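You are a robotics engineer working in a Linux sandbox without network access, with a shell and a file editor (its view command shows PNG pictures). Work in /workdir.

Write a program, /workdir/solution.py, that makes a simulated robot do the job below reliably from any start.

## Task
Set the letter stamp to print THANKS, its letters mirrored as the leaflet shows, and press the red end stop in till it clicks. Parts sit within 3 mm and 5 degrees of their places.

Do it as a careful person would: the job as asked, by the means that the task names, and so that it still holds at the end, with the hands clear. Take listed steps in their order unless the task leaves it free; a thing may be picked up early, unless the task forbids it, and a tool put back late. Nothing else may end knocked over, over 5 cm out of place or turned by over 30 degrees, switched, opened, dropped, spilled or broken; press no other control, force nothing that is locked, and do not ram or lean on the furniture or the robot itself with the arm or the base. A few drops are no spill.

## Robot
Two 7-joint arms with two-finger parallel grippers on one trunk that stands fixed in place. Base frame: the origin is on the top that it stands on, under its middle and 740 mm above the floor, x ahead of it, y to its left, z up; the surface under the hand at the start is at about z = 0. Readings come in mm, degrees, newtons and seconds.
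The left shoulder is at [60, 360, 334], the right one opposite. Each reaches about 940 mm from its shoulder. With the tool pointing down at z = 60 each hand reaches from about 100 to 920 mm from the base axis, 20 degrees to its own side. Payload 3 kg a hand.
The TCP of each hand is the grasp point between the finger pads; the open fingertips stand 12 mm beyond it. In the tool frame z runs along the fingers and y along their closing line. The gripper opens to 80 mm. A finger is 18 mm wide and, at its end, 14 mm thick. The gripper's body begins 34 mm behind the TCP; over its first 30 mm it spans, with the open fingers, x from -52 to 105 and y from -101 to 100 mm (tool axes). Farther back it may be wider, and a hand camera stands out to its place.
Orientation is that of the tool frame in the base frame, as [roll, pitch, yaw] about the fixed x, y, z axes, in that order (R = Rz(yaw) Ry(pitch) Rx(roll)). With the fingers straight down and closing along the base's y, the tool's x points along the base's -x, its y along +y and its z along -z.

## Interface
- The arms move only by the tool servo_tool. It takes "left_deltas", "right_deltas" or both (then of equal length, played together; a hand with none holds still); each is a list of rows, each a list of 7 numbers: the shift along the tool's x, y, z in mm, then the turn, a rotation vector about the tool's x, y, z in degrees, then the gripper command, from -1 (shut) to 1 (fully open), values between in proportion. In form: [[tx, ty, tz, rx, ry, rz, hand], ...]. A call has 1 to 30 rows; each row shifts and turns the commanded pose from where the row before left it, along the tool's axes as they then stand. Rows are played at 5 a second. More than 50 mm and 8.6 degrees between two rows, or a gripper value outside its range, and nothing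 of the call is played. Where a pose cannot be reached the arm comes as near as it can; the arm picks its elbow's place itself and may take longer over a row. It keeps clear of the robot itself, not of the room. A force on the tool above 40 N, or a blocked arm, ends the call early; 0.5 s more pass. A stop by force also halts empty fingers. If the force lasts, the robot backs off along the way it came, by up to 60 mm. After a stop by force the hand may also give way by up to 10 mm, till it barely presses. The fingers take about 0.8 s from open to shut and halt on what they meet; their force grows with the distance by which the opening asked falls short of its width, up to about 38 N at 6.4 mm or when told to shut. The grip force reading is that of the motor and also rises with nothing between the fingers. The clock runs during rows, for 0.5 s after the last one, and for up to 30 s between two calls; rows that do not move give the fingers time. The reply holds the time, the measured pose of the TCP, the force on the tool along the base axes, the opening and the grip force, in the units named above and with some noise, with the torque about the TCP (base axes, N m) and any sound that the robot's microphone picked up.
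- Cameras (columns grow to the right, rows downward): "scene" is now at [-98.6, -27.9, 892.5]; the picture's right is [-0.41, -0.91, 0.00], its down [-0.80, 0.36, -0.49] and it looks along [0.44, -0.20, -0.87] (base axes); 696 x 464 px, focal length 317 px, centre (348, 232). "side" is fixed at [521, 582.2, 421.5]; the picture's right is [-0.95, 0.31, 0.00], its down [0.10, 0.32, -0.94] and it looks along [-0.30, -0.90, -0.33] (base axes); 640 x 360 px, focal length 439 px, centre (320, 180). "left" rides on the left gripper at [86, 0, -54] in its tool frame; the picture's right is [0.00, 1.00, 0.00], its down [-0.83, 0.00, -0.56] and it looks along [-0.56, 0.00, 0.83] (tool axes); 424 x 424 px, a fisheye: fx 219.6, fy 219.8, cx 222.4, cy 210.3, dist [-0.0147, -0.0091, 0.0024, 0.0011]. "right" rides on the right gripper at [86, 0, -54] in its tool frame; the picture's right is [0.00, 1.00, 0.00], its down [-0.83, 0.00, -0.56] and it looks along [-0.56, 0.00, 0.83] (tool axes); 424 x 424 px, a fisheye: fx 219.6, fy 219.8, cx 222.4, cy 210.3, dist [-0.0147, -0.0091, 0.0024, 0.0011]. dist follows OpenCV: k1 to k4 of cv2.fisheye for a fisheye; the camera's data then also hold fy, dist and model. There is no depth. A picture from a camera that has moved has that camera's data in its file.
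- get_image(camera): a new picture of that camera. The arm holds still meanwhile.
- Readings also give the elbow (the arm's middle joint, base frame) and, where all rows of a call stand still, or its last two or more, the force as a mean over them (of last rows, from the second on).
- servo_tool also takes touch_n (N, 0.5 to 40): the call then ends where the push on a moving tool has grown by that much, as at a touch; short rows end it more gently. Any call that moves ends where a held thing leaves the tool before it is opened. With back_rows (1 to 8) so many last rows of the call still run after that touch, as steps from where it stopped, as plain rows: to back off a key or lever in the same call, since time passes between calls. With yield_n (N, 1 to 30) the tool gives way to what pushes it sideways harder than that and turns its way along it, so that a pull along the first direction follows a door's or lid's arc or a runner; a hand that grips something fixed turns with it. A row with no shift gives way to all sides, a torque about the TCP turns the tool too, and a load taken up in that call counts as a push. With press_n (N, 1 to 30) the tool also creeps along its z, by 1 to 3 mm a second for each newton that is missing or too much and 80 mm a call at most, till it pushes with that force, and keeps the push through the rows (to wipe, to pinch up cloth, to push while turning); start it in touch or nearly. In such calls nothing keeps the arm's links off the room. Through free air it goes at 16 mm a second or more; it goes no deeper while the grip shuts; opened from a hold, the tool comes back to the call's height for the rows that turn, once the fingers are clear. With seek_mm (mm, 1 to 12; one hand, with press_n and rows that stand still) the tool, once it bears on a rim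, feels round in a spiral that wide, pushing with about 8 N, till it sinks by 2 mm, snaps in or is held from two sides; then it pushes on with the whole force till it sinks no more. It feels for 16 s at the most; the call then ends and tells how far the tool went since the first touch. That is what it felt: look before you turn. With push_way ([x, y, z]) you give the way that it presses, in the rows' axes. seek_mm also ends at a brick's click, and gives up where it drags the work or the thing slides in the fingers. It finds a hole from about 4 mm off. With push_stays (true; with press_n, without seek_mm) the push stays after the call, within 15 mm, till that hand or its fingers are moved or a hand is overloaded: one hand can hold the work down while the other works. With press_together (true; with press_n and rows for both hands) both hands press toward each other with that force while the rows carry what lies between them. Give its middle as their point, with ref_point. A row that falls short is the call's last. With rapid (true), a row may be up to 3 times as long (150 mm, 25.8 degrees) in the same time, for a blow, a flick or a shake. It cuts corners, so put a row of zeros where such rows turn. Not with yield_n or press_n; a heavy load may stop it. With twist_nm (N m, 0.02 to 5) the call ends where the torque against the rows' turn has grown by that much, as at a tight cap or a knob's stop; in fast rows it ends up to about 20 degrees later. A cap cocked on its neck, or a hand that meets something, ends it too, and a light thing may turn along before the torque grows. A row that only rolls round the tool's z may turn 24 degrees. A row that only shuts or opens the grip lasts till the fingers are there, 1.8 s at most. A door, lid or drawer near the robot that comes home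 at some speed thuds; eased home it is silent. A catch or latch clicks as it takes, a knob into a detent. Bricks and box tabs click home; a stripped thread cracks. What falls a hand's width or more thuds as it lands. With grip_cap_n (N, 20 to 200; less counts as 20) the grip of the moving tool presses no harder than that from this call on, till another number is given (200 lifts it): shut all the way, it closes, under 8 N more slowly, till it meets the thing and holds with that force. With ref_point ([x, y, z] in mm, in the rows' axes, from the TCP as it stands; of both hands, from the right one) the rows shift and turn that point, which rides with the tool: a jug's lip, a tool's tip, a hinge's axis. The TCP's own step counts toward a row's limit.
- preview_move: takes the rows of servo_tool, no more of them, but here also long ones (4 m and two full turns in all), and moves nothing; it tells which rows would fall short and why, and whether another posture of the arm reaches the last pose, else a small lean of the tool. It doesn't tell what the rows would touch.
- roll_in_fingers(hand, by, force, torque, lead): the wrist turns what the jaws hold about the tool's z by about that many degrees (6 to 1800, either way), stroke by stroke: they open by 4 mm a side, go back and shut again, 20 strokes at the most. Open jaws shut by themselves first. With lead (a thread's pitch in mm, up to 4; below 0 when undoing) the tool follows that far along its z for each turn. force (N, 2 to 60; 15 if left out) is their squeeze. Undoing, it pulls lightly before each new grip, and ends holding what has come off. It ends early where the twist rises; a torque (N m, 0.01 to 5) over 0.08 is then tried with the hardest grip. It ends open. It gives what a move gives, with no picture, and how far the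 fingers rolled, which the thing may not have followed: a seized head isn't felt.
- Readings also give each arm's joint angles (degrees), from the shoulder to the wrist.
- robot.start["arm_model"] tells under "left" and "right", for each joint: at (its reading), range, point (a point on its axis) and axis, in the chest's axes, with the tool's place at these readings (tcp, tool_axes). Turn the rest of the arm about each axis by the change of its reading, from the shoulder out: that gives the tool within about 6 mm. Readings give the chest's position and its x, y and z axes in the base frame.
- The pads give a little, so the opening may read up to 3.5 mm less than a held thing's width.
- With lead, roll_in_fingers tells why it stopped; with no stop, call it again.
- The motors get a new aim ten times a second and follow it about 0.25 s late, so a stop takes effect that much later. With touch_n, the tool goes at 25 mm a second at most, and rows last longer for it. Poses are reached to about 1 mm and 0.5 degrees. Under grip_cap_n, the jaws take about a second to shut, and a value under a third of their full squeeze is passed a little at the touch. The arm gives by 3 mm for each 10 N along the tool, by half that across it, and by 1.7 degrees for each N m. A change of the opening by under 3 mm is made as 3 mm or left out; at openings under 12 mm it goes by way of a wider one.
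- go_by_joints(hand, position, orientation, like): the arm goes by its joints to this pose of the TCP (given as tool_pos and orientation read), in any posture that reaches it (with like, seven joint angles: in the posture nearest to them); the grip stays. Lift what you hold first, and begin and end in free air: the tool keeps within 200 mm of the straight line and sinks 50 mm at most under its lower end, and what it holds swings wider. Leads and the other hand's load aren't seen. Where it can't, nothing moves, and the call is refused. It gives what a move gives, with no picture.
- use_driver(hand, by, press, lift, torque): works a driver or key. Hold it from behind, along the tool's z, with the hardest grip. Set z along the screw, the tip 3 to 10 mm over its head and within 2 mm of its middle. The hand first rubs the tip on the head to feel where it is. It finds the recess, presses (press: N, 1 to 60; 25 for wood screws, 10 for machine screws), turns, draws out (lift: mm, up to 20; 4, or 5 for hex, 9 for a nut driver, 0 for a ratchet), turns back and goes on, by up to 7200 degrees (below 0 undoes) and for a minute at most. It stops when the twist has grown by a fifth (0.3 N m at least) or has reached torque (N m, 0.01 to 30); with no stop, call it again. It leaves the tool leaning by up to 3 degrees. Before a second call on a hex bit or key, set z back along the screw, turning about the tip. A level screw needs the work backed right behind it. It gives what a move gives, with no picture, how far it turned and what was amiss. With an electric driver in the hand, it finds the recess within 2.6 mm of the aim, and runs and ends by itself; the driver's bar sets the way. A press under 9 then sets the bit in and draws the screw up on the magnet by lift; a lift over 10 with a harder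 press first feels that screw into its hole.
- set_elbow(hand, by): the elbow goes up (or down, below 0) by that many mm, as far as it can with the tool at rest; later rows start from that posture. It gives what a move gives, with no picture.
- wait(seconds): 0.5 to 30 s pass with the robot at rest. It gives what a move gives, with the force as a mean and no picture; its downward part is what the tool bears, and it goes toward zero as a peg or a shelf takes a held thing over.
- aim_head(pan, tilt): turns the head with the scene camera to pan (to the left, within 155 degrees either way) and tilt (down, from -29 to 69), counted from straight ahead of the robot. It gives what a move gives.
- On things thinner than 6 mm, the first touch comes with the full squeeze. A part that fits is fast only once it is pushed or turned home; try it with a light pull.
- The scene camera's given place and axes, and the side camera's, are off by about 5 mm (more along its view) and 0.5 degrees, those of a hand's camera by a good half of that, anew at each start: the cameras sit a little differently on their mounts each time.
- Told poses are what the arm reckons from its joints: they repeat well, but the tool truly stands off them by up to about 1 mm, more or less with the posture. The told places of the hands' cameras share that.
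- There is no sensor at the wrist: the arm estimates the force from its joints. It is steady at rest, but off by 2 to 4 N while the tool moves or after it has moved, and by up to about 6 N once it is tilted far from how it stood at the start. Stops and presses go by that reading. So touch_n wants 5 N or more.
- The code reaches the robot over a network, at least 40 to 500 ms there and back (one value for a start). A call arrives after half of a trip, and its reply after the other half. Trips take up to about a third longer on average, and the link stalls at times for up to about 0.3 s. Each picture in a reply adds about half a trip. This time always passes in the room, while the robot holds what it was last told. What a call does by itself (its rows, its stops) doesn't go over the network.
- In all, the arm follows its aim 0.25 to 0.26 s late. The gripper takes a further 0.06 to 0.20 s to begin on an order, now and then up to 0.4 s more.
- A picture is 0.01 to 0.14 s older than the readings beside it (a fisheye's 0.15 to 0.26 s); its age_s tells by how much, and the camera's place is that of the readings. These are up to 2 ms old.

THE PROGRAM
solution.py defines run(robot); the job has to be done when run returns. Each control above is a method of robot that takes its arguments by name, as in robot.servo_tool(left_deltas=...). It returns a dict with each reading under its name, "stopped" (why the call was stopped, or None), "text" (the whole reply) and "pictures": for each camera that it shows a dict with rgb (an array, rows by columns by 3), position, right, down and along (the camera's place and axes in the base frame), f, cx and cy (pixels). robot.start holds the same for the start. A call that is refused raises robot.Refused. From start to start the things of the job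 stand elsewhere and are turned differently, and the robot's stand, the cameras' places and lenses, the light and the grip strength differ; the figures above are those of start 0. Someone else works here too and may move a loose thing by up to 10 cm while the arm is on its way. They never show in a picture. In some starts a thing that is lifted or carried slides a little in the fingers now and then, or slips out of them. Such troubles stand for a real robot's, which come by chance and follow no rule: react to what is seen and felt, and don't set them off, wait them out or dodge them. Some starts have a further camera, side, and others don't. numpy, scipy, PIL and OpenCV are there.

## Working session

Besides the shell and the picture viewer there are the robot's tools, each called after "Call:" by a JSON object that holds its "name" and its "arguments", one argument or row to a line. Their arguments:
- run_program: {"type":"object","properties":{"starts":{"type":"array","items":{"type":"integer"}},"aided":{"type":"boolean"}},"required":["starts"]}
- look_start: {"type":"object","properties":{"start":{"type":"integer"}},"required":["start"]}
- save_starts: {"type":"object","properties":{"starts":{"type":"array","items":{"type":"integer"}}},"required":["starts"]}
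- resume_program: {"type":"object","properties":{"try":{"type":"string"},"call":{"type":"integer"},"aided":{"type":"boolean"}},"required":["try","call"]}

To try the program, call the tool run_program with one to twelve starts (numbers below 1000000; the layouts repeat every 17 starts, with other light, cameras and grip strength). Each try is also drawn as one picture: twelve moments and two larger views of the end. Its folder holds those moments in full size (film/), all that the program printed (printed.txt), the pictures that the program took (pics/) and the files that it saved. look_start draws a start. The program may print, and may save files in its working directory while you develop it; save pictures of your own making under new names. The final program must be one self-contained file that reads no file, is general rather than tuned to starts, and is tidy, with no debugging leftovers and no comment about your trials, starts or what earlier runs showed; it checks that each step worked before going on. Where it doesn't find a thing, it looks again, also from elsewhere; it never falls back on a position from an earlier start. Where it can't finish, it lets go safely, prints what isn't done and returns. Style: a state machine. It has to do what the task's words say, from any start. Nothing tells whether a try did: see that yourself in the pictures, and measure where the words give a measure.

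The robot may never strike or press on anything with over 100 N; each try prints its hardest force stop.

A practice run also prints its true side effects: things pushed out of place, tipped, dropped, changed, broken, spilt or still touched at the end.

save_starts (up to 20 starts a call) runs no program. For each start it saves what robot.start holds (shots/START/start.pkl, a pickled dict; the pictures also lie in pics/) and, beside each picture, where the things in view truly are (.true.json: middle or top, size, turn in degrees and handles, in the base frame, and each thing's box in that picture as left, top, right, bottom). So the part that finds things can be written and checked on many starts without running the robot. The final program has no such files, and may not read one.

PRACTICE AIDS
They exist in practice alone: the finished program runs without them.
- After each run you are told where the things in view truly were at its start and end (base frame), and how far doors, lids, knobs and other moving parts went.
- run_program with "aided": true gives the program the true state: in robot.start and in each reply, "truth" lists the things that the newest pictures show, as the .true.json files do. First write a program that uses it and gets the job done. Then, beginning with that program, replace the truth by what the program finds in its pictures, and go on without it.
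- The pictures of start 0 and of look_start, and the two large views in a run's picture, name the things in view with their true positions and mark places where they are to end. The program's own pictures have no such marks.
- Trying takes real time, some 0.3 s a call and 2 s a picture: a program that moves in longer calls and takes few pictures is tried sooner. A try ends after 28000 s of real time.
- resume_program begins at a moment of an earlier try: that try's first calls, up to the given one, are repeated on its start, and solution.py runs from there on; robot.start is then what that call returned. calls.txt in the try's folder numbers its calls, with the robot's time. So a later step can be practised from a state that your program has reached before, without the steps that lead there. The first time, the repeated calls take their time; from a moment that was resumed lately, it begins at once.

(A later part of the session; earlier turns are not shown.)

```bash
cd /workdir && cat src/40_view.py src/45_find.py
```

```text
# ---------------------------------------------------------------- pictures

# What grows across an edge, as weights on the logarithms of red, green and blue.
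LIGHTER, ANYTHING = (1.0, 0.0, 0.0), (0.0, 0.0, 0.0)
LESS_RED, LESS_YELLOW = (-1.0, 1.5, -0.5), (1.0, -2.0, 1.0)


def outline(corners, normal, contrast, step, closed=True):
    """Samples of an edge that runs anticlockwise about `normal`, with the inside on its left.

    Each holds a point, the edge's direction, the way out and the contrast in going out.
    """
    corners = np.asarray(corners, float)
    rows = []
    for a, b in list(zip(corners, np.roll(corners, -1, 0)))[:None if closed else -1]:
        count = max(1, int(np.linalg.norm(b - a) / step))
        along = unit(b - a)
        rows += [(a + (b - a) * (k + 0.5) / count, along, np.cross(along, normal), contrast)
                 for k in range(count)]
    return np.array(rows)


def silhouette(box, eye, contrast):
    """Samples of the edges that bound a box as seen from `eye`."""
    eye, rows = carry(box.back, eye), []
    for first, second in itertools.combinations(np.concatenate([np.eye(3), -np.eye(3)]), 2):
        along = np.cross(first, second)
        shown = [normal @ eye > np.abs(normal) @ box.half for normal in (first, second)]
        if along.any() and shown[0] != shown[1]:
            reach = np.abs(along) @ box.half - 1.5
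            rows += [((first + second) * box.half + t * along, along, first + second, contrast)
                     for t in span(-reach, reach, 1.5)]
    return carry_edges(box.pose, np.array(rows).reshape(-1, 4, 3))


def carry_edges(pose, edges):
    moved = edges.copy()
    moved[:, :3] = edges[:, :3] @ pose[:3, :3].T
    moved[:, 0] += pose[:3, 3]
    return moved


class View:
    """A picture from a hand's camera, with the camera's pose and the boxes of the hand in it."""

    def __init__(self, picture, camera, screens=()):
        self.camera, self.screens = camera, list(screens)
        self.eye = camera[:3, 3]
        self.focal = np.array([picture["f"], picture["fy"]])
        self.centre = np.array([picture["cx"], picture["cy"]])
        self.bend = picture["dist"]
        rgb = cv2.GaussianBlur(np.asarray(picture["rgb"], np.float32), (0, 0), 0.6)
        self.size = np.array(rgb.shape[1::-1])
        # The gripper's white body fills the foot of the picture and tells the colour cast.
        white = np.median(rgb[-52:-28, 160:-140], (0, 1)) + 1
        self.rgb = rgb * (white.mean() / white)
        red, green, blue = cv2.split(cv2.GaussianBlur(np.log(self.rgb + 10), (0, 0), 0.6))
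        self.light = self.rgb[..., 0].copy()
        self.warm = np.clip((red - blue - 0.06) / 0.12, 0, 1)
        self.hue = np.clip(red - 2 * green + blue, -0.2, 0.2)  # low on wood, high on rubber
        self.brown = np.clip((red - green - 0.12) / 0.1, 0, 1)
        self.crimson = np.clip((red - green - 1.5 * (green - blue) - 0.14) / 0.2, 0, 1)

    def pixels(self, points):
        local = (np.asarray(points, float) - self.eye) @ self.camera[:3, :3]
        off_axis = np.linalg.norm(local[..., :2], axis=-1, keepdims=True) + 1e-9
        angle = np.arctan2(off_axis, local[..., 2:])
        angle = angle * np.polyval([*self.bend[::-1], 1], np.minimum(angle, 1.5) ** 2)
        return local[..., :2] * angle / off_axis * self.focal + self.centre

    def shows(self, points, boxes=()):
        """Which points lie in the picture, hidden neither by the hand nor by `boxes`."""
        pixels = self.pixels(points)
        seen = ((pixels > 4) & (pixels < self.size - 5)).all(-1)
        seen &= np.linalg.norm(pixels - self.centre, axis=-1) < 0.97 * self.focal[0]
        for box in [*self.screens, *boxes]:
            seen &= ~box.hides(self.eye, points)
        return seen

    def sample(self, pixels, image=None):
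        image = self.rgb if image is None else image
        rows = np.asarray(pixels, np.float32).reshape(-1, pixels.shape[-2], 2)
        values = cv2.remap(image, rows, None, cv2.INTER_LINEAR, borderMode=cv2.BORDER_REPLICATE)
        return values.reshape(pixels.shape[:-1] + image.shape[2:])

    def find_edges(self, pose, edges, reach):
        """Search across each edge sample: where the edge lies, its normal and its strength."""
        points = carry(pose, edges[:, 0])
        pixels = self.pixels(points)
        along, out = (self.pixels(points + 0.2 * edges[:, k] @ pose[:3, :3].T) - pixels
                      for k in (1, 2))
        along = unit(along)
        normal = unit(out - along * (out * along).sum(1, keepdims=True))
        steps = np.arange(-reach - 1, reach + 1.1, 0.5)
        line = pixels[:, None] + steps[:, None] * normal[:, None]
        colours = np.mean([self.sample(line + k * along[:, None]) for k in (-0.8, 0, 0.8)], 0)
        slope = np.linalg.norm(colours[:, 2:] - colours[:, :-2], axis=2)
        logs = np.einsum("nsc,nc->ns", np.log(colours + 8), edges[:, 3])
        fitting = np.clip((logs[:, 2:] - logs[:, :-2]) / 0.03, 0, 1)
        fitting[~edges[:, 3].any(1)] = 1
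        merit = np.sqrt(slope) * fitting * np.exp(-0.5 * (steps[1:-1] / reach) ** 2)
        merit[:, 1:-1] *= (slope[:, 1:-1] >= slope[:, :-2]) & (slope[:, 1:-1] >= slope[:, 2:])
        peak = merit[:, 1:-1].argmax(1) + 1
        index = np.arange(len(peak))
        before, top, after = (slope[index, peak + k] for k in (-1, 0, 1))
        fine = 0.25 * (after - before) / np.maximum(2 * top - before - after, 1e-3)
        offset = steps[peak + 1] + np.clip(fine, -0.5, 0.5)
        strength = np.clip(top / 15, 0, 1) * fitting[index, peak] * (merit[index, peak] > 0)
        return pixels + offset[:, None] * normal, normal, strength

    def fit(self, pose, edges, slack, reaches=(4, 2.5, 1.5)):
        """Move a pose, along and about its own axes, till its edges lie on the picture's.

        `slack` tells how far it may be off in each of the six. Returns the pose and the share
        of the edges that agree.
        """
        if len(edges) < 8:
            return pose, 0.0
        free = np.flatnonzero(slack)
        basis = np.diag(np.asarray(slack, float))[free]
        amounts = np.zeros(len(free))

        def moved(amounts):
            step = amounts @ basis
            return pose @ shift(*step[:3]) @ spin(step[3:])

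        def misses(amounts):
            return ((self.pixels(carry(moved(amounts), edges[:, 0])) - found) * normal).sum(1)

        for reach in reaches:
            found, normal, strength = self.find_edges(moved(amounts), edges, reach)
            miss = misses(amounts)
            slopes = np.stack([(misses(amounts + 0.01 * axis) - miss) / 0.01
                               for axis in np.eye(len(free))], 1)
            change = np.zeros(len(free))
            for tolerance in np.geomspace(reach, max(0.5, reach / 4), 6):
                weight = strength / (1 + ((miss + slopes @ change) / tolerance) ** 2)
                weighed = slopes.T * weight
                change = -np.linalg.solve(weighed @ slopes + np.eye(len(free)),
                                          weighed @ miss + amounts)
            amounts = amounts + change
        return moved(amounts), float(np.mean((np.abs(misses(amounts)) < 1) & (strength > 0.25)))


# ---------------------------------------------------------------- finding things

def find_mount(picture, gap):
    """Where the camera sits on the hand, from where it sees the dark pads on the white fingers."""
    edges = []
    for way in (1, -1):
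        inner, outer = way * (gap / 2 + 2.5), way * (gap / 2 + 9.27)
        corners = [(9, inner, 9.27), (9, outer, 9.27), (9, outer, -4.66), (-10.1, outer, -4.66),
                   (-10.1, inner, -4.66)]
        edges += [outline(corners[:3][::-way], (1, 0, 0), LIGHTER, 1.0, closed=False),
                  outline(corners[2:][::-way], (0, 0, -1), LIGHTER, 1.0, closed=False)]
    edges = carry_edges(inverse(CAMERA_MOUNT), np.concatenate(edges))
    view, slack = View(picture, np.eye(4)), (3, 3, 5, 0.1, 0.1, 0.3)
    guess, _ = max((view.fit(shift(*offset), edges, slack, (7, 4, 2))
                    for offset in lattice((0, -5, 5), (0, -5, 5), (0, -5, 5))),
                   key=lambda fitted: fitted[1])
    error, share = view.fit(shift(*guess[:3, 3]), edges, slack)
    return CAMERA_MOUNT @ inverse(error), share


def find_pattern(views, tint, inside, outside, area, yaws, cell=4.0):
    """The level pose at which the points `inside` have a tint and those `outside` have not.

    Returns the pose, within the x and y ranges of `area`, and a score of up to 1.
    """
    margin = int(np.linalg.norm(outside[:, :2], axis=1).max() / cell) + 2
    xs, ys = (np.arange(low - margin * cell, high + margin * cell, cell) for low, high in area)
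    layers = {}
    for z in {*inside[:, 2], *outside[:, 2]}:
        points = lattice(xs, ys, [z]).reshape(len(xs), len(ys), 3)
        seen = np.array([view.shows(points) for view in views])
        tints = np.array([view.sample(view.pixels(points), tint(view)) for view in views])
        layers[z] = ((tints - 0.5) * seen).sum(0) / np.maximum(seen.sum(0), 1)

    def mean_at(points, yaw):
        total = 0
        for (i, j, _), z in zip(np.round(carry(turn("z", yaw), points) / cell).astype(int),
                                points[:, 2]):
            total = total + layers[z][margin + i:i - margin, margin + j:j - margin]
        return total / len(points)

    scores = np.array([mean_at(inside, yaw) - mean_at(outside, yaw) for yaw in yaws])
    k, i, j = np.unravel_index(cv2.GaussianBlur(scores, (3, 3), 0).argmax(), scores.shape)
    return level(xs[margin + i], ys[margin + j], yaws[k]), scores[k, i, j]


def fit_holder(view, stamp, slack, reaches, blockers=()):
    """Fit the stamp's frame to the outline of the holder's rim; also tells how well it agrees."""
    edges = outline(HOLDER.corners()[[1, 5, 7, 3]], (0, 0, 1), LESS_RED, 2.5)
    placed = carry_edges(stamp, edges)
    averted = ((view.eye - placed[:, 0]) * placed[:, 2]).sum(1) < 0
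    seen = view.shows(placed[:, 0], blockers)
    return view.fit(stamp, edges[averted & seen], slack, reaches)


def find_holder(views, area):
    """The stamp's frame, roughly and but for a half turn, with a score."""
    inside = lattice(span(-80, 80, 10), (-16, 0, 16), [RIM])
    outside = np.concatenate([lattice(span(-80, 80, 16), (-30, 30), [RIM]),
                              lattice((-93, 93), span(-16, 16, 6), [RIM])])
    return find_pattern(views, lambda view: view.brown, inside, outside, area, np.arange(0, 180, 5))


def orient_holder(view, stamp):
    """Of the frame and its half turn, the one that has the dark peg hole where it belongs."""
    def brightness(pose):
        spots = lattice(PEG_HOLE + span(-3, 3, 1), span(-3, 3, 1), [SLOT_FLOOR])
        return np.percentile(view.sample(view.pixels(carry(pose, spots)), view.light), 25)

    return min(stamp, stamp @ turn("z", 180), key=brightness)


def find_leaflet(views, stamp):
    """The leaflet's frame, from the two brown pictures along its lower edge, with a score."""
    inside = np.concatenate([lattice(span(16, 188, 14), (34, 50, 66), [0]),
                             lattice(span(-172, -24, 14), (50, 66), [0]),
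                             lattice(span(-80, -24, 14), [34], [0])])
    outside = np.concatenate([lattice(span(10, 190, 15), (18, 82), [0]),
                              lattice(span(-180, -130, 12), [18], [0]),
                              lattice((-194, -187, -8, 2, 200, 206), (34, 50, 66), [0])])
    corners = carry(stamp, lattice((-260, 260), (70, 320), [0]))[:, :2]
    return find_pattern(views, lambda view: view.warm, carry(SHEET, inside), carry(SHEET, outside),
                        list(zip(corners.min(0), corners.max(0))),
                        heading_of(stamp) + np.arange(-35, 35.1, 1.25))


def find_spots(view, stamp, blockers, cell=3.0):
    """Middles of the wooden or red patches on the table below the camera."""
    reach = 1.25 * view.eye[2]
    steps = np.arange(-reach, reach, cell)
    points = lattice(view.eye[0] + steps, view.eye[1] + steps, [HALF_HEIGHT])
    points = points.reshape(len(steps), len(steps), 3)
    tint = view.sample(view.pixels(points), view.warm)
    warm = tint > 0
    tint[warm] *= (view.shows(farther(view.eye, points[warm]), blockers)
                   & (WORK_AREA.moved(stamp).distance(points[warm]) < 0))
    tint = cv2.GaussianBlur(cv2.morphologyEx(tint, cv2.MORPH_CLOSE, np.ones((3, 3))), (0, 0), 2.6)
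    spots = points[(tint == cv2.dilate(tint, np.ones((9, 9)))) & (tint > 0.3)]
    return spots[np.linalg.norm(spots[:, :2] - view.eye[:2], axis=1) < reach - 25]


def farther(eye, points):
    """Where the lines of sight through some points meet the table."""
    return eye + (points - eye) * (eye[2] / np.maximum(eye[2] - points[..., 2:], 1))


GLYPH_SCALE, GLYPH_MIDDLE = 8, 160
GLYPH_MAPS = {letter: cv2.fillPoly(np.zeros((2 * GLYPH_MIDDLE + 1,) * 2, np.uint8),
                                   [np.int32(np.round(ring * GLYPH_SCALE + GLYPH_MIDDLE))
                                    for ring in rings], 1) for letter, rings in GLYPHS.items()}


def draw_face(part, eye, points):
    """How light a block's face is along lines of sight, and which of them meet the face."""
    rays = points - eye
    dark = np.zeros(len(points), bool)
    for z in (TYPE_FACE, (TYPE_FACE + TYPE_FOOT) / 2, TYPE_FOOT):
        hits = eye[:2] + rays[:, :2] * (z - eye[2]) / np.minimum(rays[:, 2:], -1e-3)
        cells = np.clip(hits * GLYPH_SCALE + GLYPH_MIDDLE + 0.5, 0, 2 * GLYPH_MIDDLE).astype(int)
        dark |= GLYPH_MAPS[part.name][cells[:, 1], cells[:, 0]] > 0
    return ~dark, dark | (np.abs(hits) < part.body.half[:2] - 1.2).all(1)


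def draw_shape(part, eye, points):
    """The hue that a part shows along lines of sight, and which of them pass near it."""
    beyond = eye + 2 * (points - eye)
    body, extra, near = (box.hides(eye, beyond) for box in (
        part.body, part.extra, part.bounds.moved(np.eye(4), 8 if part.name == STOP else 3)))
    if part.name == STOP:
        return body | extra, near
    rubber = extra & (~body | (eye[2] > WOOD_TOP))
    return np.where(rubber, 0.8, -1.0 * body) * draw_face(part, eye, points)[0], near


Match = namedtuple("Match", "score part pose")
ON_LEVEL = (2, 2, 0, 0, 0, 6)  # slack of a part that rests on something level


def level_shifts(reach, step):
    return lattice(span(-reach, reach, step), span(-reach, reach, step), [0])


def recognise(view, guesses, shifts, blockers=(), by_face=True):
    """Compare the picture with drawings of parts in poses near one another, each at many shifts.

    A block is told by its face or by its shape, the stop by its shape. Returns the best match
    for each guess, best first; the score is the correlation.
    """
    is_stop = guesses[0][0].name == STOP
    by_face = by_face and not is_stop
    image, draw = ((view.light, draw_face) if by_face else
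                   (view.crimson if is_stop else view.hue, draw_shape))
    middle = np.mean([carry(pose, (0, 0, TYPE_FOOT * by_face)) for _, pose in guesses], 0)
    way = unit(middle - view.eye)
    right = unit(np.cross(view.camera[:3, 1], way))
    steps = np.linspace(-1, 1, 41) * (18 if by_face else 27)
    grid = middle + lattice(steps, steps) @ [right, np.cross(way, right)]
    values = view.sample(view.pixels(grid + shifts[:, None]), image)
    values -= values.mean(1, keepdims=True)
    seen = view.shows(grid, blockers) if by_face else view.shows(farther(view.eye, grid), blockers)
    blur = 1.1 * np.linalg.norm(middle - view.eye) / view.focal[0] / (steps[1] - steps[0])
    drawings, masks, shares = [], [], []
    for part, pose in guesses:
        back = inverse(pose)
        drawing, mask = draw(part, carry(back, view.eye), carry(back, grid))
        needed = mask if by_face else drawing != 0
        shares.append(seen[needed].sum() / max(60, needed.sum()))
        drawing = cv2.GaussianBlur(np.float32(drawing).reshape(41, 41), (0, 0), blur).ravel()
        mask = mask & seen
        drawings.append((drawing - drawing[mask].sum() / max(1, mask.sum())) * mask)
        masks.append(mask)
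    drawings, masks = np.float32(drawings).T, np.float32(masks).T
    spread = values ** 2 @ masks - (values @ masks) ** 2 / np.maximum(masks.sum(0), 1)
    scores = values @ drawings / np.sqrt(np.maximum(spread, 0) * (drawings ** 2).sum(0) + 1)
    scores *= np.clip(np.array(shares) / 0.75, 0, 1)
    matches = [Match(float(column.max()), part, shift(*shifts[column.argmax()]) @ pose)
               for (part, pose), column in zip(guesses, scores.T)]
    return sorted(matches, key=lambda match: -match.score)


def part_edges(part, eye):
    """The edges that a part shows to an eye, which is given in its own frame."""
    edges = silhouette(part.body, eye, LESS_RED if part.name == STOP else ANYTHING)
    beside = edges[:, 0] + edges[:, 2]
    if part.name == STOP:
        edges[:, 0] -= 0.2 * edges[:, 2]  # they are rounded
        return edges[~part.extra.moved(np.eye(4), 1.0).hides(eye, 2 * beside - eye)]
    edges = [edges[edges[:, 0, 2] < WOOD_TOP - 1]]
    seam = outline(part.body.corners()[[1, 5, 7, 3]], (0, 0, 1), LESS_YELLOW, 1.5)
    shown = (unit(eye - seam[:, 0]) * seam[:, 2]).sum(1) > 0.25
    seam[:, 2] = 0, 0, 1
    edges.append(seam[shown])
    if unit(eye - (0, 0, TYPE_FACE))[2] > 0.25:
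        letter = np.concatenate([outline(np.insert(ring, 2, TYPE_FACE, 1), (0, 0, 1), LIGHTER, 1.2)
                                 for ring in GLYPHS[part.name]])
        letter[((eye - letter[:, 0]) * letter[:, 2]).sum(1) > 0, 0, 2] = TYPE_FOOT
        edges.append(letter[draw_face(part, eye, letter[:, 0] + 1.2 * letter[:, 2])[0]])
    return np.concatenate(edges)


def fit_part(view, part, pose, axes, slack, reaches, blockers=()):
    """Fit a part's pose to the picture's edges, moving it along and about `axes` by `slack`.

    Also tells the share of its edges that agree.
    """
    pivot = axes.copy()
    pivot[:3, 3] = pose[:3, 3]
    edges = carry_edges(pose, part_edges(part, carry(inverse(pose), view.eye)))
    edges = edges[view.shows(edges[:, 0], blockers)]
    fitted, share = view.fit(pivot, carry_edges(inverse(pivot), edges), slack, reaches)
    return fitted @ inverse(pivot) @ pose, share


def refine(view, match, axes, slack, blockers=(), by_face=True):
    """A match fitted to the picture's edges and scored anew."""
    pixel = np.linalg.norm(match.pose[:3, 3] - view.eye) / view.focal[0]
    reaches = (np.clip(1.6 / pixel, 1.5, 3.5), 2, 1.5, 1.5)
    pose, _ = fit_part(view, match.part, match.pose, axes, slack, reaches, blockers)
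    return recognise(view, [(match.part, pose)], np.zeros((1, 3)), blockers, by_face)[0]


def facing(view, match):
    """Where a fallen block's letter faces: to the side that has a rosy strip, or else down."""
    top = carry(match.pose, match.part.body.corners())[:, 2].max()
    sides = [level(*match.pose[:2, 3], level_axis(match.pose) + yaw, top)
             for yaw in range(0, 360, 90)]
    lines = lattice(span(9, 17, 1), span(-7, 7, 1), [0]).reshape(9, -1, 3)
    hues = [view.sample(view.pixels(carry(side, lines)), view.hue).mean(1).max() for side in sides]
    return sides[np.argmax(hues)][:3, 0] if max(hues) > sorted(hues)[-2] + 0.022 else (0, 0, -1)


def find_fallen(view, part, spot, blockers):
    """The best match for a part that lies on a side or upside down at a spot."""
    guesses = [(part, part.resting(level(*spot[:2], yaw) @ rest))
               for rest in FALLEN for yaw in range(0, 360, 10)]
    matches = recognise(view, guesses, level_shifts(9, 1.5), blockers, by_face=False)
    if part.name != STOP:
        way = facing(view, matches[0])
        matches = [match for match in matches if match.pose[:3, 2] @ way > 0.95]
    return max((refine(view, match, np.eye(4), ON_LEVEL, blockers, by_face=False)
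                for match in matches[:4]), key=lambda match: match.score)


def find_on_holder(view, stamp, blockers):
    """The middle of a patch on the holder that is not of its brown, in the stamp's frame."""
    xs, ys = span(-82, 82, 2), span(-18, 18, 2)
    points = carry(stamp, lattice(xs, ys, [RIM])).reshape(len(xs), len(ys), 3)
    pixels = view.pixels(points)
    red, green, _ = np.log(view.sample(pixels) + 10).transpose(2, 0, 1)
    brown = np.median((red - green)[:, np.abs(ys) > 15])
    odd = (red - green < 0.72 * brown) | (view.sample(pixels, view.crimson) > 0.8)
    patch = cv2.morphologyEx(np.float32(odd & view.shows(points, blockers)), cv2.MORPH_CLOSE,
                             np.ones((5, 5)))
    patch = cv2.GaussianBlur(patch, (0, 0), 4, borderType=cv2.BORDER_CONSTANT)
    if patch.max() < 0.3:
        return None
    point = points[patch > 0.8 * patch.max()].mean(0)
    return carry(inverse(stamp), point + (view.eye - point) * TYPE_FOOT / (view.eye[2] - RIM))


def find_hold(view, part, tool, hold):
    """The tool's pose in the frame of the part that it holds, allowing for a slide; or None."""
    expected = tool @ inverse(hold)
    here = shift(*expected[:3, 3])
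    fits = [fit_part(view, part, shift(*tool[:3, :3] @ slide) @ here @ spin(tool[:3, 1] * angle)
                     @ inverse(here) @ expected, tool, (2, 0.3, 2, 0.5, 1, 0.5), (5, 3, 1.5, 1.5))
            for angle in (0, -9, 9) for slide in lattice((0, -4, 4), [0], (0, -4, 4, 8))]
    pose, share = max(fits, key=lambda fit: fit[1] - np.dot(apart(fit[0], expected), (0.015, 0.03)))
    return inverse(pose) @ tool if share > 0.6 else None
```

```bash
cd /workdir && cat src/60_scene.py src/70_plan.py
```

```text
# ---------------------------------------------------------------- what is where

SURE, LIKELY = 0.85, 0.72  # correlations from which a match is believed, alone and with a reason


def is_red(view, point):
    return view.sample(view.pixels(point + level_shifts(4, 4)), view.crimson).mean() > 0.5


class Scene:
    """What is known of the table and of the things on it."""

    def __init__(self):
        self.bench = None  # the stamp's frame, turned so that y leads away from the robot
        self.stamp = None
        self.leaflet = None
        self.parts = {name: Part(name) for name in WIDTHS}
        self.row = []  # the parts that are set, in their order
        self.strays = []  # points at which something lies that has not been made out

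    def fixtures(self, pad=2.0):
        return ([box.moved(self.bench, pad) for box in (HOLDER, *CRADLE, PEG_PLATE)]
                + [box.moved(self.leaflet, 4 * pad) for box in LEAFLET])

    def obstacles(self, without=()):
        boxes = [] if self.bench is None else [box.moved(self.bench) for box in ROOM]
        if self.leaflet is None:
            return boxes + [Box((400, 1500), (-1500, 1500), (0, 275)),
                            Box((150, 1500), (-1500, 1500), (0, 140))]
        boxes += [part.bounds.moved(part.pose, 2.0) for part in self.parts.values()
                  if part.pose is not None and part not in without]
        boxes += [Box((-16, 16), (-16, 16), (0, 26), shift(x, y), 6) for x, y, _ in self.strays]
        return boxes + self.fixtures()

    def blockers(self, without=None):
        """What may stand between a camera and a part that is off the table."""
        return [part.bounds.moved(part.pose) for part in self.row if part is not without]

    def in_slot(self, pose):
        x, y, z = carry(inverse(self.stamp), pose[:3, 3])
        return abs(x) < ROW_END and abs(y) < 4 and RIM - 4 < z < RIM + 14

    def slack(self, part):
        """How far a part in the slot stands short of its place."""
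        return max(0.0, -(inverse(self.stamp @ part.place()) @ part.pose)[0, 3])

    def in_place(self, part, pose):
        return pose is not None and np.less(apart(pose, self.stamp @ part.place()), (3, 5)).all()

    def on_table(self):
        return [part for part in self.parts.values()
                if part.pose is not None and part.pose[2, 3] < 25]

    def missing(self):
        return [self.parts[name] for name in (*WORD, STOP) if self.parts[name].pose is None]

    def follow_stamp(self, view, blockers=()):
        """Fit the stamp, which has some play in its cradle, anew; tells if it was made out."""
        for slack, reaches in ((1, (4, 2.5, 1.5)), (4, (9, 6, 4, 2.5, 1.5))):
            stamp, share = fit_holder(view, self.stamp, (slack, slack, 0.4, 0, 0, 0.3 * slack),
                                      reaches, [*self.blockers(), *blockers])
            if share > 0.65:
                stamp = level(*stamp[:2, 3], heading_of(stamp))
                for part in self.parts.values():
                    if part.pose is not None and self.in_slot(part.pose):
                        part.pose = stamp @ inverse(self.stamp) @ part.pose
                self.stamp = stamp
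                return True
        return False

    def notice(self, view):
        """Take in what a picture shows on the table."""
        fixtures = self.fixtures()
        spots = find_spots(view, self.bench, fixtures)

        def in_plain_view(point):
            around = point + lattice((-14, 14), (-14, 14), [0])
            return (np.linalg.norm(point[:2] - view.eye[:2]) < view.eye[2]
                    and view.shows(farther(view.eye, around), fixtures).all())

        def near(point, points):
            return any(np.linalg.norm(point[:2] - other[:2]) < 24 for other in points)

        for part in self.on_table():
            if in_plain_view(part.pose[:3, 3]) and not near(part.pose[:3, 3], spots):
                part.pose = None
        for spot in spots:
            there = [part for part in self.on_table() if near(spot, [part.pose[:3, 3]])]
            if any(1.2 * part.seen_from < np.linalg.norm(spot - view.eye) for part in there):
                continue
            match = self.identify(view, spot, there)
            if match is None:
                for part in there:
                    self.find_again(view, part)
            elif match.part not in self.row:
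                for part in self.on_table():
                    if apart(part.pose, match.pose)[0] < 14:
                        part.pose = None
                match.part.seen(match.pose, view.eye)
        self.strays = [stray for stray in self.strays
                       if not in_plain_view(stray) and not near(stray, spots)] + list(spots)
        known = [part.pose[:3, 3] for part in self.on_table()]
        self.strays = [stray for stray in self.strays if not near(stray, known)]

    def identify(self, view, spot, there):
        """The part at a spot, where the parts `there` are thought to be; None if not made out.

        The rests of a fallen part look alike from the side, so it is judged from above alone.
        A fallen block is taken for the one that was there, or else for the first that is missing.
        """
        fixtures, above = self.fixtures(), unit(view.eye - spot)[2] > 0.85
        if is_red(view, spot):
            fallen = [self.parts[STOP]]
        else:
            guesses = [(part, level(*spot[:2], yaw, HALF_HEIGHT))
                       for part in self.parts.values() if part.name != STOP
                       for yaw in range(0, 360 // len(part.twins), 10)]
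            matches = recognise(view, guesses, level_shifts(9, 1.5), fixtures)
            best = max((refine(view, match, np.eye(4), ON_LEVEL, fixtures) for match in matches[:4]
                        if match.score >= matches[0].score - 0.1), key=lambda match: match.score)
            rival = max(match.score for match in matches if match.part is not best.part)
            if best.score > min(SURE, max(LIKELY, rival + 0.12)):
                return best
            fallen = [part for part in there + self.missing() if part.name != STOP]
            above &= np.linalg.norm(view.eye - spot) < 265
        best = find_fallen(view, fallen[0], spot, fixtures) if above and fallen else None
        return best if best and best.score > (SURE if best.part.name == STOP else LIKELY) else None

    def find_again(self, view, part):
        """Look for a part about where and how it is thought to rest."""
        if part.name == STOP and self.in_slot(part.pose):
            if is_red(view, carry(part.pose, (0, 0, HALF_HEIGHT))):
                part.seen(part.pose, view.eye)
            return
        blockers = self.blockers(part) + (self.fixtures() if part.pose[2, 3] < 25 else [])
        by_face = part.name != STOP and unit(carry(inverse(part.pose), view.eye))[2] > 0.45
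        here = shift(*part.pose[:3, 3])
        guesses = [(part, here @ turn("z", yaw) @ inverse(here) @ part.pose)
                   for yaw in range(-15, 16, 5)]
        match = recognise(view, guesses, level_shifts(6, 1.0), blockers, by_face)[0]
        match = refine(view, match, np.eye(4), ON_LEVEL, blockers, by_face)
        if match.score > (LIKELY if by_face else SURE):
            part.seen(match.pose, view.eye)

    def find_in_slot(self, view, part, short_by=0.0):
        """Look for a part in the slot, about so far short of its place."""
        place, blockers = self.stamp @ part.place() @ shift(-short_by), self.blockers(part)
        if part.name == STOP:
            return place if is_red(view, carry(place, (0, 0, HALF_HEIGHT + 2))) else None
        shifts = lattice(span(-12, 3, 1), [0], [0]) @ place[:3, :3].T
        guesses = [(part, place @ turn("z", yaw)) for yaw in range(0, 360 // len(part.twins), 180)]
        best = max((refine(view, match, place, (2, 0.5, 1, 1, 1, 1), blockers)
                    for match in recognise(view, guesses, shifts, blockers)),
                   key=lambda match: match.score + 0.01 * (apart(match.pose, place)[1] < 90))
        return best.pose if best.score > LIKELY else None

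    def follow_row(self, view):
        """Find the parts of the row anew, which may have slid back; returns those not seen."""
        unseen, slack = [], 0.0
        for part in self.row:
            poses = (self.find_in_slot(view, part, slack + more) for more in (0, 14, 28, 42))
            pose = next((pose for pose in poses if pose is not None), None)
            if pose is None:
                unseen.append(part)
            else:
                part.pose = pose
                slack = self.slack(part)
        return unseen

    def find_lost(self, view, unseen):
        """A rough pose for something that lies on the holder, or on the unseen parts of the row."""
        known = [part.bounds.moved(part.pose, 2.0) for part in self.parts.values()
                 if part.pose is not None]
        point = find_on_holder(view, self.stamp, known)
        if point is not None:
            backs = [carry(inverse(self.stamp), box.corners())[:, 0].min() for box in known
                     if self.in_slot(box.pose)]
            x = min(point[0], min(backs, default=np.inf) - PAD_CORNERS.max(0)[0] - 2)
            return self.stamp @ shift(x, 0, RIM + HALF_HEIGHT)
        if unseen:
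            x = np.mean([part.place()[0, 3] for part in unseen])
            return self.stamp @ shift(x, 0, SLOT_FLOOR + 2 * HALF_HEIGHT + TYPE_FACE)
        return None


# ---------------------------------------------------------------- planning

# hold: the tool's pose in the part's frame. width: of the part between the fingers.
Grip = namedtuple("Grip", "hold width cost")
# A tool pose at a part, the fingers' opening, a clear pose above it and the arm's posture there.
Station = namedtuple("Station", "tool opening hover posture cost")
# pose: the part's, as it is picked. rest: its pose on the table afterwards; None for the slot.
Plan = namedtuple("Plan", "part pose side grip pick put rest")

PAD_CLEARANCE = 2.0
TURN_OVER_TILTS = ((48, -32), (-32, 48))


def padded_at(point, heading, tilt):
    """The tool pose that has the middle of the pads at a point."""
    return shift(*point) @ downward(heading, tilt) @ shift(*-PAD_MIDDLE)


def pad_reach(tilt):
    """How far a pad stands out from its middle, sideways and downward."""
    return carry(turn("y", tilt), PAD_CORNERS - PAD_MIDDLE).max(0)[[0, 2]]


def setting_grips(part):
    """Grips that leave the pads above the rim and clear of the neighbour as a part is set."""
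    if part.name == STOP:
        options = [(0, tilt, abs(tilt - 72)) for tilt in (62, 72, 80, 90)]
    else:
        options = [(heading, tilt, 5 * abs(tilt) - 3 * min(tilt, 0))
                   for heading in (0, 180) for tilt in (0, 12, 24, 36, -12, -24)]
    for heading, tilt, cost in options:
        sideways, down = pad_reach(tilt)
        x = min(0, part.width / 2 - PAD_CLEARANCE - sideways)
        z = 7 if part.name == STOP else RIM - SLOT_FLOOR - HALF_HEIGHT + PAD_CLEARANCE + down
        yield Grip(padded_at((x, 0, z), heading, tilt), 2 * HALF_DEPTH, cost)


def shifting_grips(part, pose):
    """Grips to move a part on the table, or to turn it over toward a better rest.

    Each comes with the hand's tilt at letting go and with the tilt at which the part would rest.
    """
    centre, yaw = pose[:3, 3], level_axis(pose)
    floor = carry(pose, part.corners)[:, 2].min()
    floor = RIM if SLOT_FLOOR - 3 < floor < RIM else floor
    top = carry(pose, part.body.corners())[:, 2].max()
    needed = part.turns_needed(pose)
    for step in range(0, 360, 15):
        heading, skew = yaw + step, abs((step + 45) % 90 - 45)
        across = carry(turn("z", -heading), carry(pose, part.corners) - centre)[:, 1]
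        width = 2 * np.abs(across).max()
        for tilt in (0, 10, 20, 30, 40, 53, -18, -32):
            height = max(top - 4, floor + PAD_CLEARANCE + pad_reach(tilt)[1])
            tool = padded_at((*centre[:2], height), heading, tilt)
            cost = 300 * (needed > 0) + abs(tilt) + (40 + skew) * (skew > 0 or width > 30)
            yield Grip(inverse(pose) @ tool, width, cost), tilt, tilt
        for tilt, last in TURN_OVER_TILTS if skew == 0 and width < 31 else ():
            way = np.sign(last - tilt)
            turned = part.resting(downward(0, tilt + 90 * way) @ inverse(downward(heading, tilt))
                                  @ pose)
            if part.turns_needed(turned) < needed:
                aside = way * max(0, PAD_CLEARANCE + 1 + pad_reach(last)[1] - turned[2, 3])
                height = max(centre[2], floor + PAD_CLEARANCE + pad_reach(tilt)[1])
                point = carry(level(*centre[:2], heading), (aside, 0, height))
                yield (Grip(inverse(pose) @ padded_at(point, heading, tilt), width, 0),
                       last, tilt + 90 * way)


class Planner:
    """Chooses the arm, the grip and the poses that take one part nearer to its place."""

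    CHANGE_OF_ARM = 80
    # Ways up from a part, as (toward the camera's side, up), in the order of preference.
    WAYS_UP = ((0, 100), (0, 65), (-50, 75), (50, 75), (0, 40), (-60, 45), (60, 45))
    SLOT_LIFT = 45

    def __init__(self, hands, part, absent=None, tight=False):
        self.scene, self.arms, self.part = hands.scene, hands.arms, part
        self.sides = sorted(SIDES, key=lambda side: side != hands.working.side)
        self.near = {side: hands.arms[side].joints for side in SIDES}
        obstacles = self.scene.obstacles(without=(part, absent))
        self.spaces = {side: Space(side, obstacles, PARKED, tight) for side in SIDES}

    def station(self, side, pose, grip, near, leeway=0.0):
        """How an arm comes to a grip on the part in a pose, or None if it cannot."""
        space, tool = self.spaces[side], pose @ grip.hold
        in_slot = self.scene.in_slot(pose)
        for play in (11, 6):
            points = HAND_SKIN if in_slot else hand_points(grip.width + play)
            room = space.hand_room(tool, points)[0] + leeway
            if room > 0:
                break
        if room <= 0 or carry(tool, points)[:, 2].min() < 1 or not space.posture([tool], near):
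            return None
        load = carry(inverse(grip.hold), self.part.bounds.skin(8))
        forward = np.cross((0, 0, 1), tool[:3, 1])
        for rank, (out, up) in enumerate([(0, self.SLOT_LIFT)] if in_slot else self.WAYS_UP):
            tools = [shift(*share * (out * forward + (0, 0, up))) @ tool
                     for share in (1, 0.75, 0.5, 0.25)]
            rooms = space.hand_room(tools, np.vstack([points, load]) if out else points) + leeway
            found = (rooms.min() > 0 and rooms[0] > 5
                     and not any(map(self.arms[side].shuns, (tool, tools[0])))
                     and space.posture([*tools[::2], tool], near))
            if found:
                cost = found[1] + 25 * rank + 12 * max(0, 4 - room) + 15 * (11 - play)
                return Station(tool, grip.width + play, tools[0], found[0], cost)
        return None

    def direct(self, pose, any_will_do=False):
        """The cheapest plan that sets the part with one grip, from a pose."""
        if self.part.turns_needed(pose):
            return None
        goal = self.scene.stamp @ self.part.place()
        options = [(grip.cost + self.CHANGE_OF_ARM * self.sides.index(side), side, grip, twin)
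                   for side in self.sides for grip in setting_grips(self.part)
                   for twin in self.part.twins]
        best, least = None, np.inf
        for cost, side, grip, twin in sorted(options, key=lambda option: option[0]):
            if best and (any_will_do or cost + 100 > least):
                break
            pick = self.station(side, pose @ twin, grip, self.near[side])
            put = pick and self.station(side, goal, grip, pick.posture)
            if put and cost + pick.cost + put.cost < least:
                best = Plan(self.part, pose @ twin, side, grip, pick, put, None)
                least = cost + pick.cost + put.cost
        return best

    def free_spots(self, start, count=10):
        """Roomy spots on the table, near a point and near the stamp, best first."""
        points = carry(self.scene.bench, lattice(span(-280, 280, 20), span(-220, 200, 20), [12]))
        room = np.min([box.distance(points) for box in self.spaces[self.sides[0]].all_boxes], 0)
        cost = (0.4 * np.linalg.norm(points - start, axis=1) - 3 * np.minimum(room, 90)
                + 0.6 * np.linalg.norm(points - self.scene.bench[:3, 3], axis=1))
        spots = []
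        for k in np.argsort(cost):
            if room[k] > 35 and all(np.linalg.norm(points[k] - spot) > 55 for spot in spots):
                spots.append(points[k])
        return spots[:count]

    def places(self, side, grip, tilt, resting_tilt, start, near):
        """Stations at which a held part can be set down, each with how it will then rest."""
        back = inverse(grip.hold)
        for x, y, _ in self.free_spots(start):
            found = []
            for heading in range(0, 360, 30):
                leaning, rest = (downward(heading, angle) @ back for angle in (tilt, resting_tilt))
                leaning[:2, 3] = rest[:2, 3] = x, y
                put = self.station(side, self.part.resting(leaning), grip, near)
                found += [(put, self.part.resting(rest))] if put else []
            yield from sorted(found, key=lambda option: option[0].cost)

    def leads_on(self, rest):
        """Whether the part could be set, or turned over further, from a pose."""
        if not self.part.turns_needed(rest):
            return self.direct(rest, any_will_do=True) is not None
        return any(self.station(side, rest, grip, PARKED) for side in self.sides
                   for grip, tilt, resting_tilt in shifting_grips(self.part, rest)
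                   if tilt != resting_tilt)

    def by_way_of_table(self, away_from=None):
        """A plan that sets the part down where, or how, it can be gripped better."""
        pose, options = self.part.pose, []
        for grip, *tilts in sorted(shifting_grips(self.part, pose), key=lambda o: o[0].cost):
            if len(options) >= 6:
                break
            for side in self.sides:
                pick = self.station(side, pose, grip, self.near[side])
                cost = grip.cost + self.CHANGE_OF_ARM * self.sides.index(side)
                options += [(cost + pick.cost, side, grip, tilts, pick)] if pick else []
        for _, side, grip, tilts, pick in sorted(options, key=lambda option: option[0]):
            places = self.places(side, grip, *tilts, pose[:3, 3], pick.posture)
            places = (place for place in places if away_from is None
                      or np.linalg.norm(place[1][:3, 3] - away_from) > 130)
            for put, rest in itertools.islice(places, 30):
                if self.leads_on(rest):
                    return Plan(self.part, pose, side, grip, pick, put, rest)
        return None

    def off_the_holder(self, pose):
        """A plan that takes a part, which lies anyhow near a pose, with the fingers wide apart."""
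        for tilt, side, heading in itertools.product((0, 15, 30), self.sides, (0, 180)):
            z = PAD_CLEARANCE + pad_reach(tilt)[1] - HALF_HEIGHT
            grip = Grip(padded_at((0, 0, z), heading, tilt), 50, 0)
            pick = self.station(side, pose, grip, self.near[side])
            places = pick and self.places(side, grip, tilt, tilt, pose[:3, 3], pick.posture)
            for put, rest in places or ():
                return Plan(self.part, pose, side, grip, pick, put, rest)
        return None

    def plan(self):
        return self.direct(self.part.pose) or self.by_way_of_table()


def plan_for(hands, part):
    """A plan for a part, or else one that clears away another part of the word that hems it in."""
    plan = Planner(hands, part).plan()
    others = [other for other in hands.scene.on_table()
              if other is not part and other.name in (*WORD, STOP)]
    for other in sorted(others, key=lambda other: apart(other.pose, part.pose)[0])[:3]:
        if plan is None and Planner(hands, part, absent=other).plan():
            plan = Planner(hands, other).by_way_of_table(away_from=part.pose[:3, 3])
    return plan or Planner(hands, part, tight=True).plan()
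```

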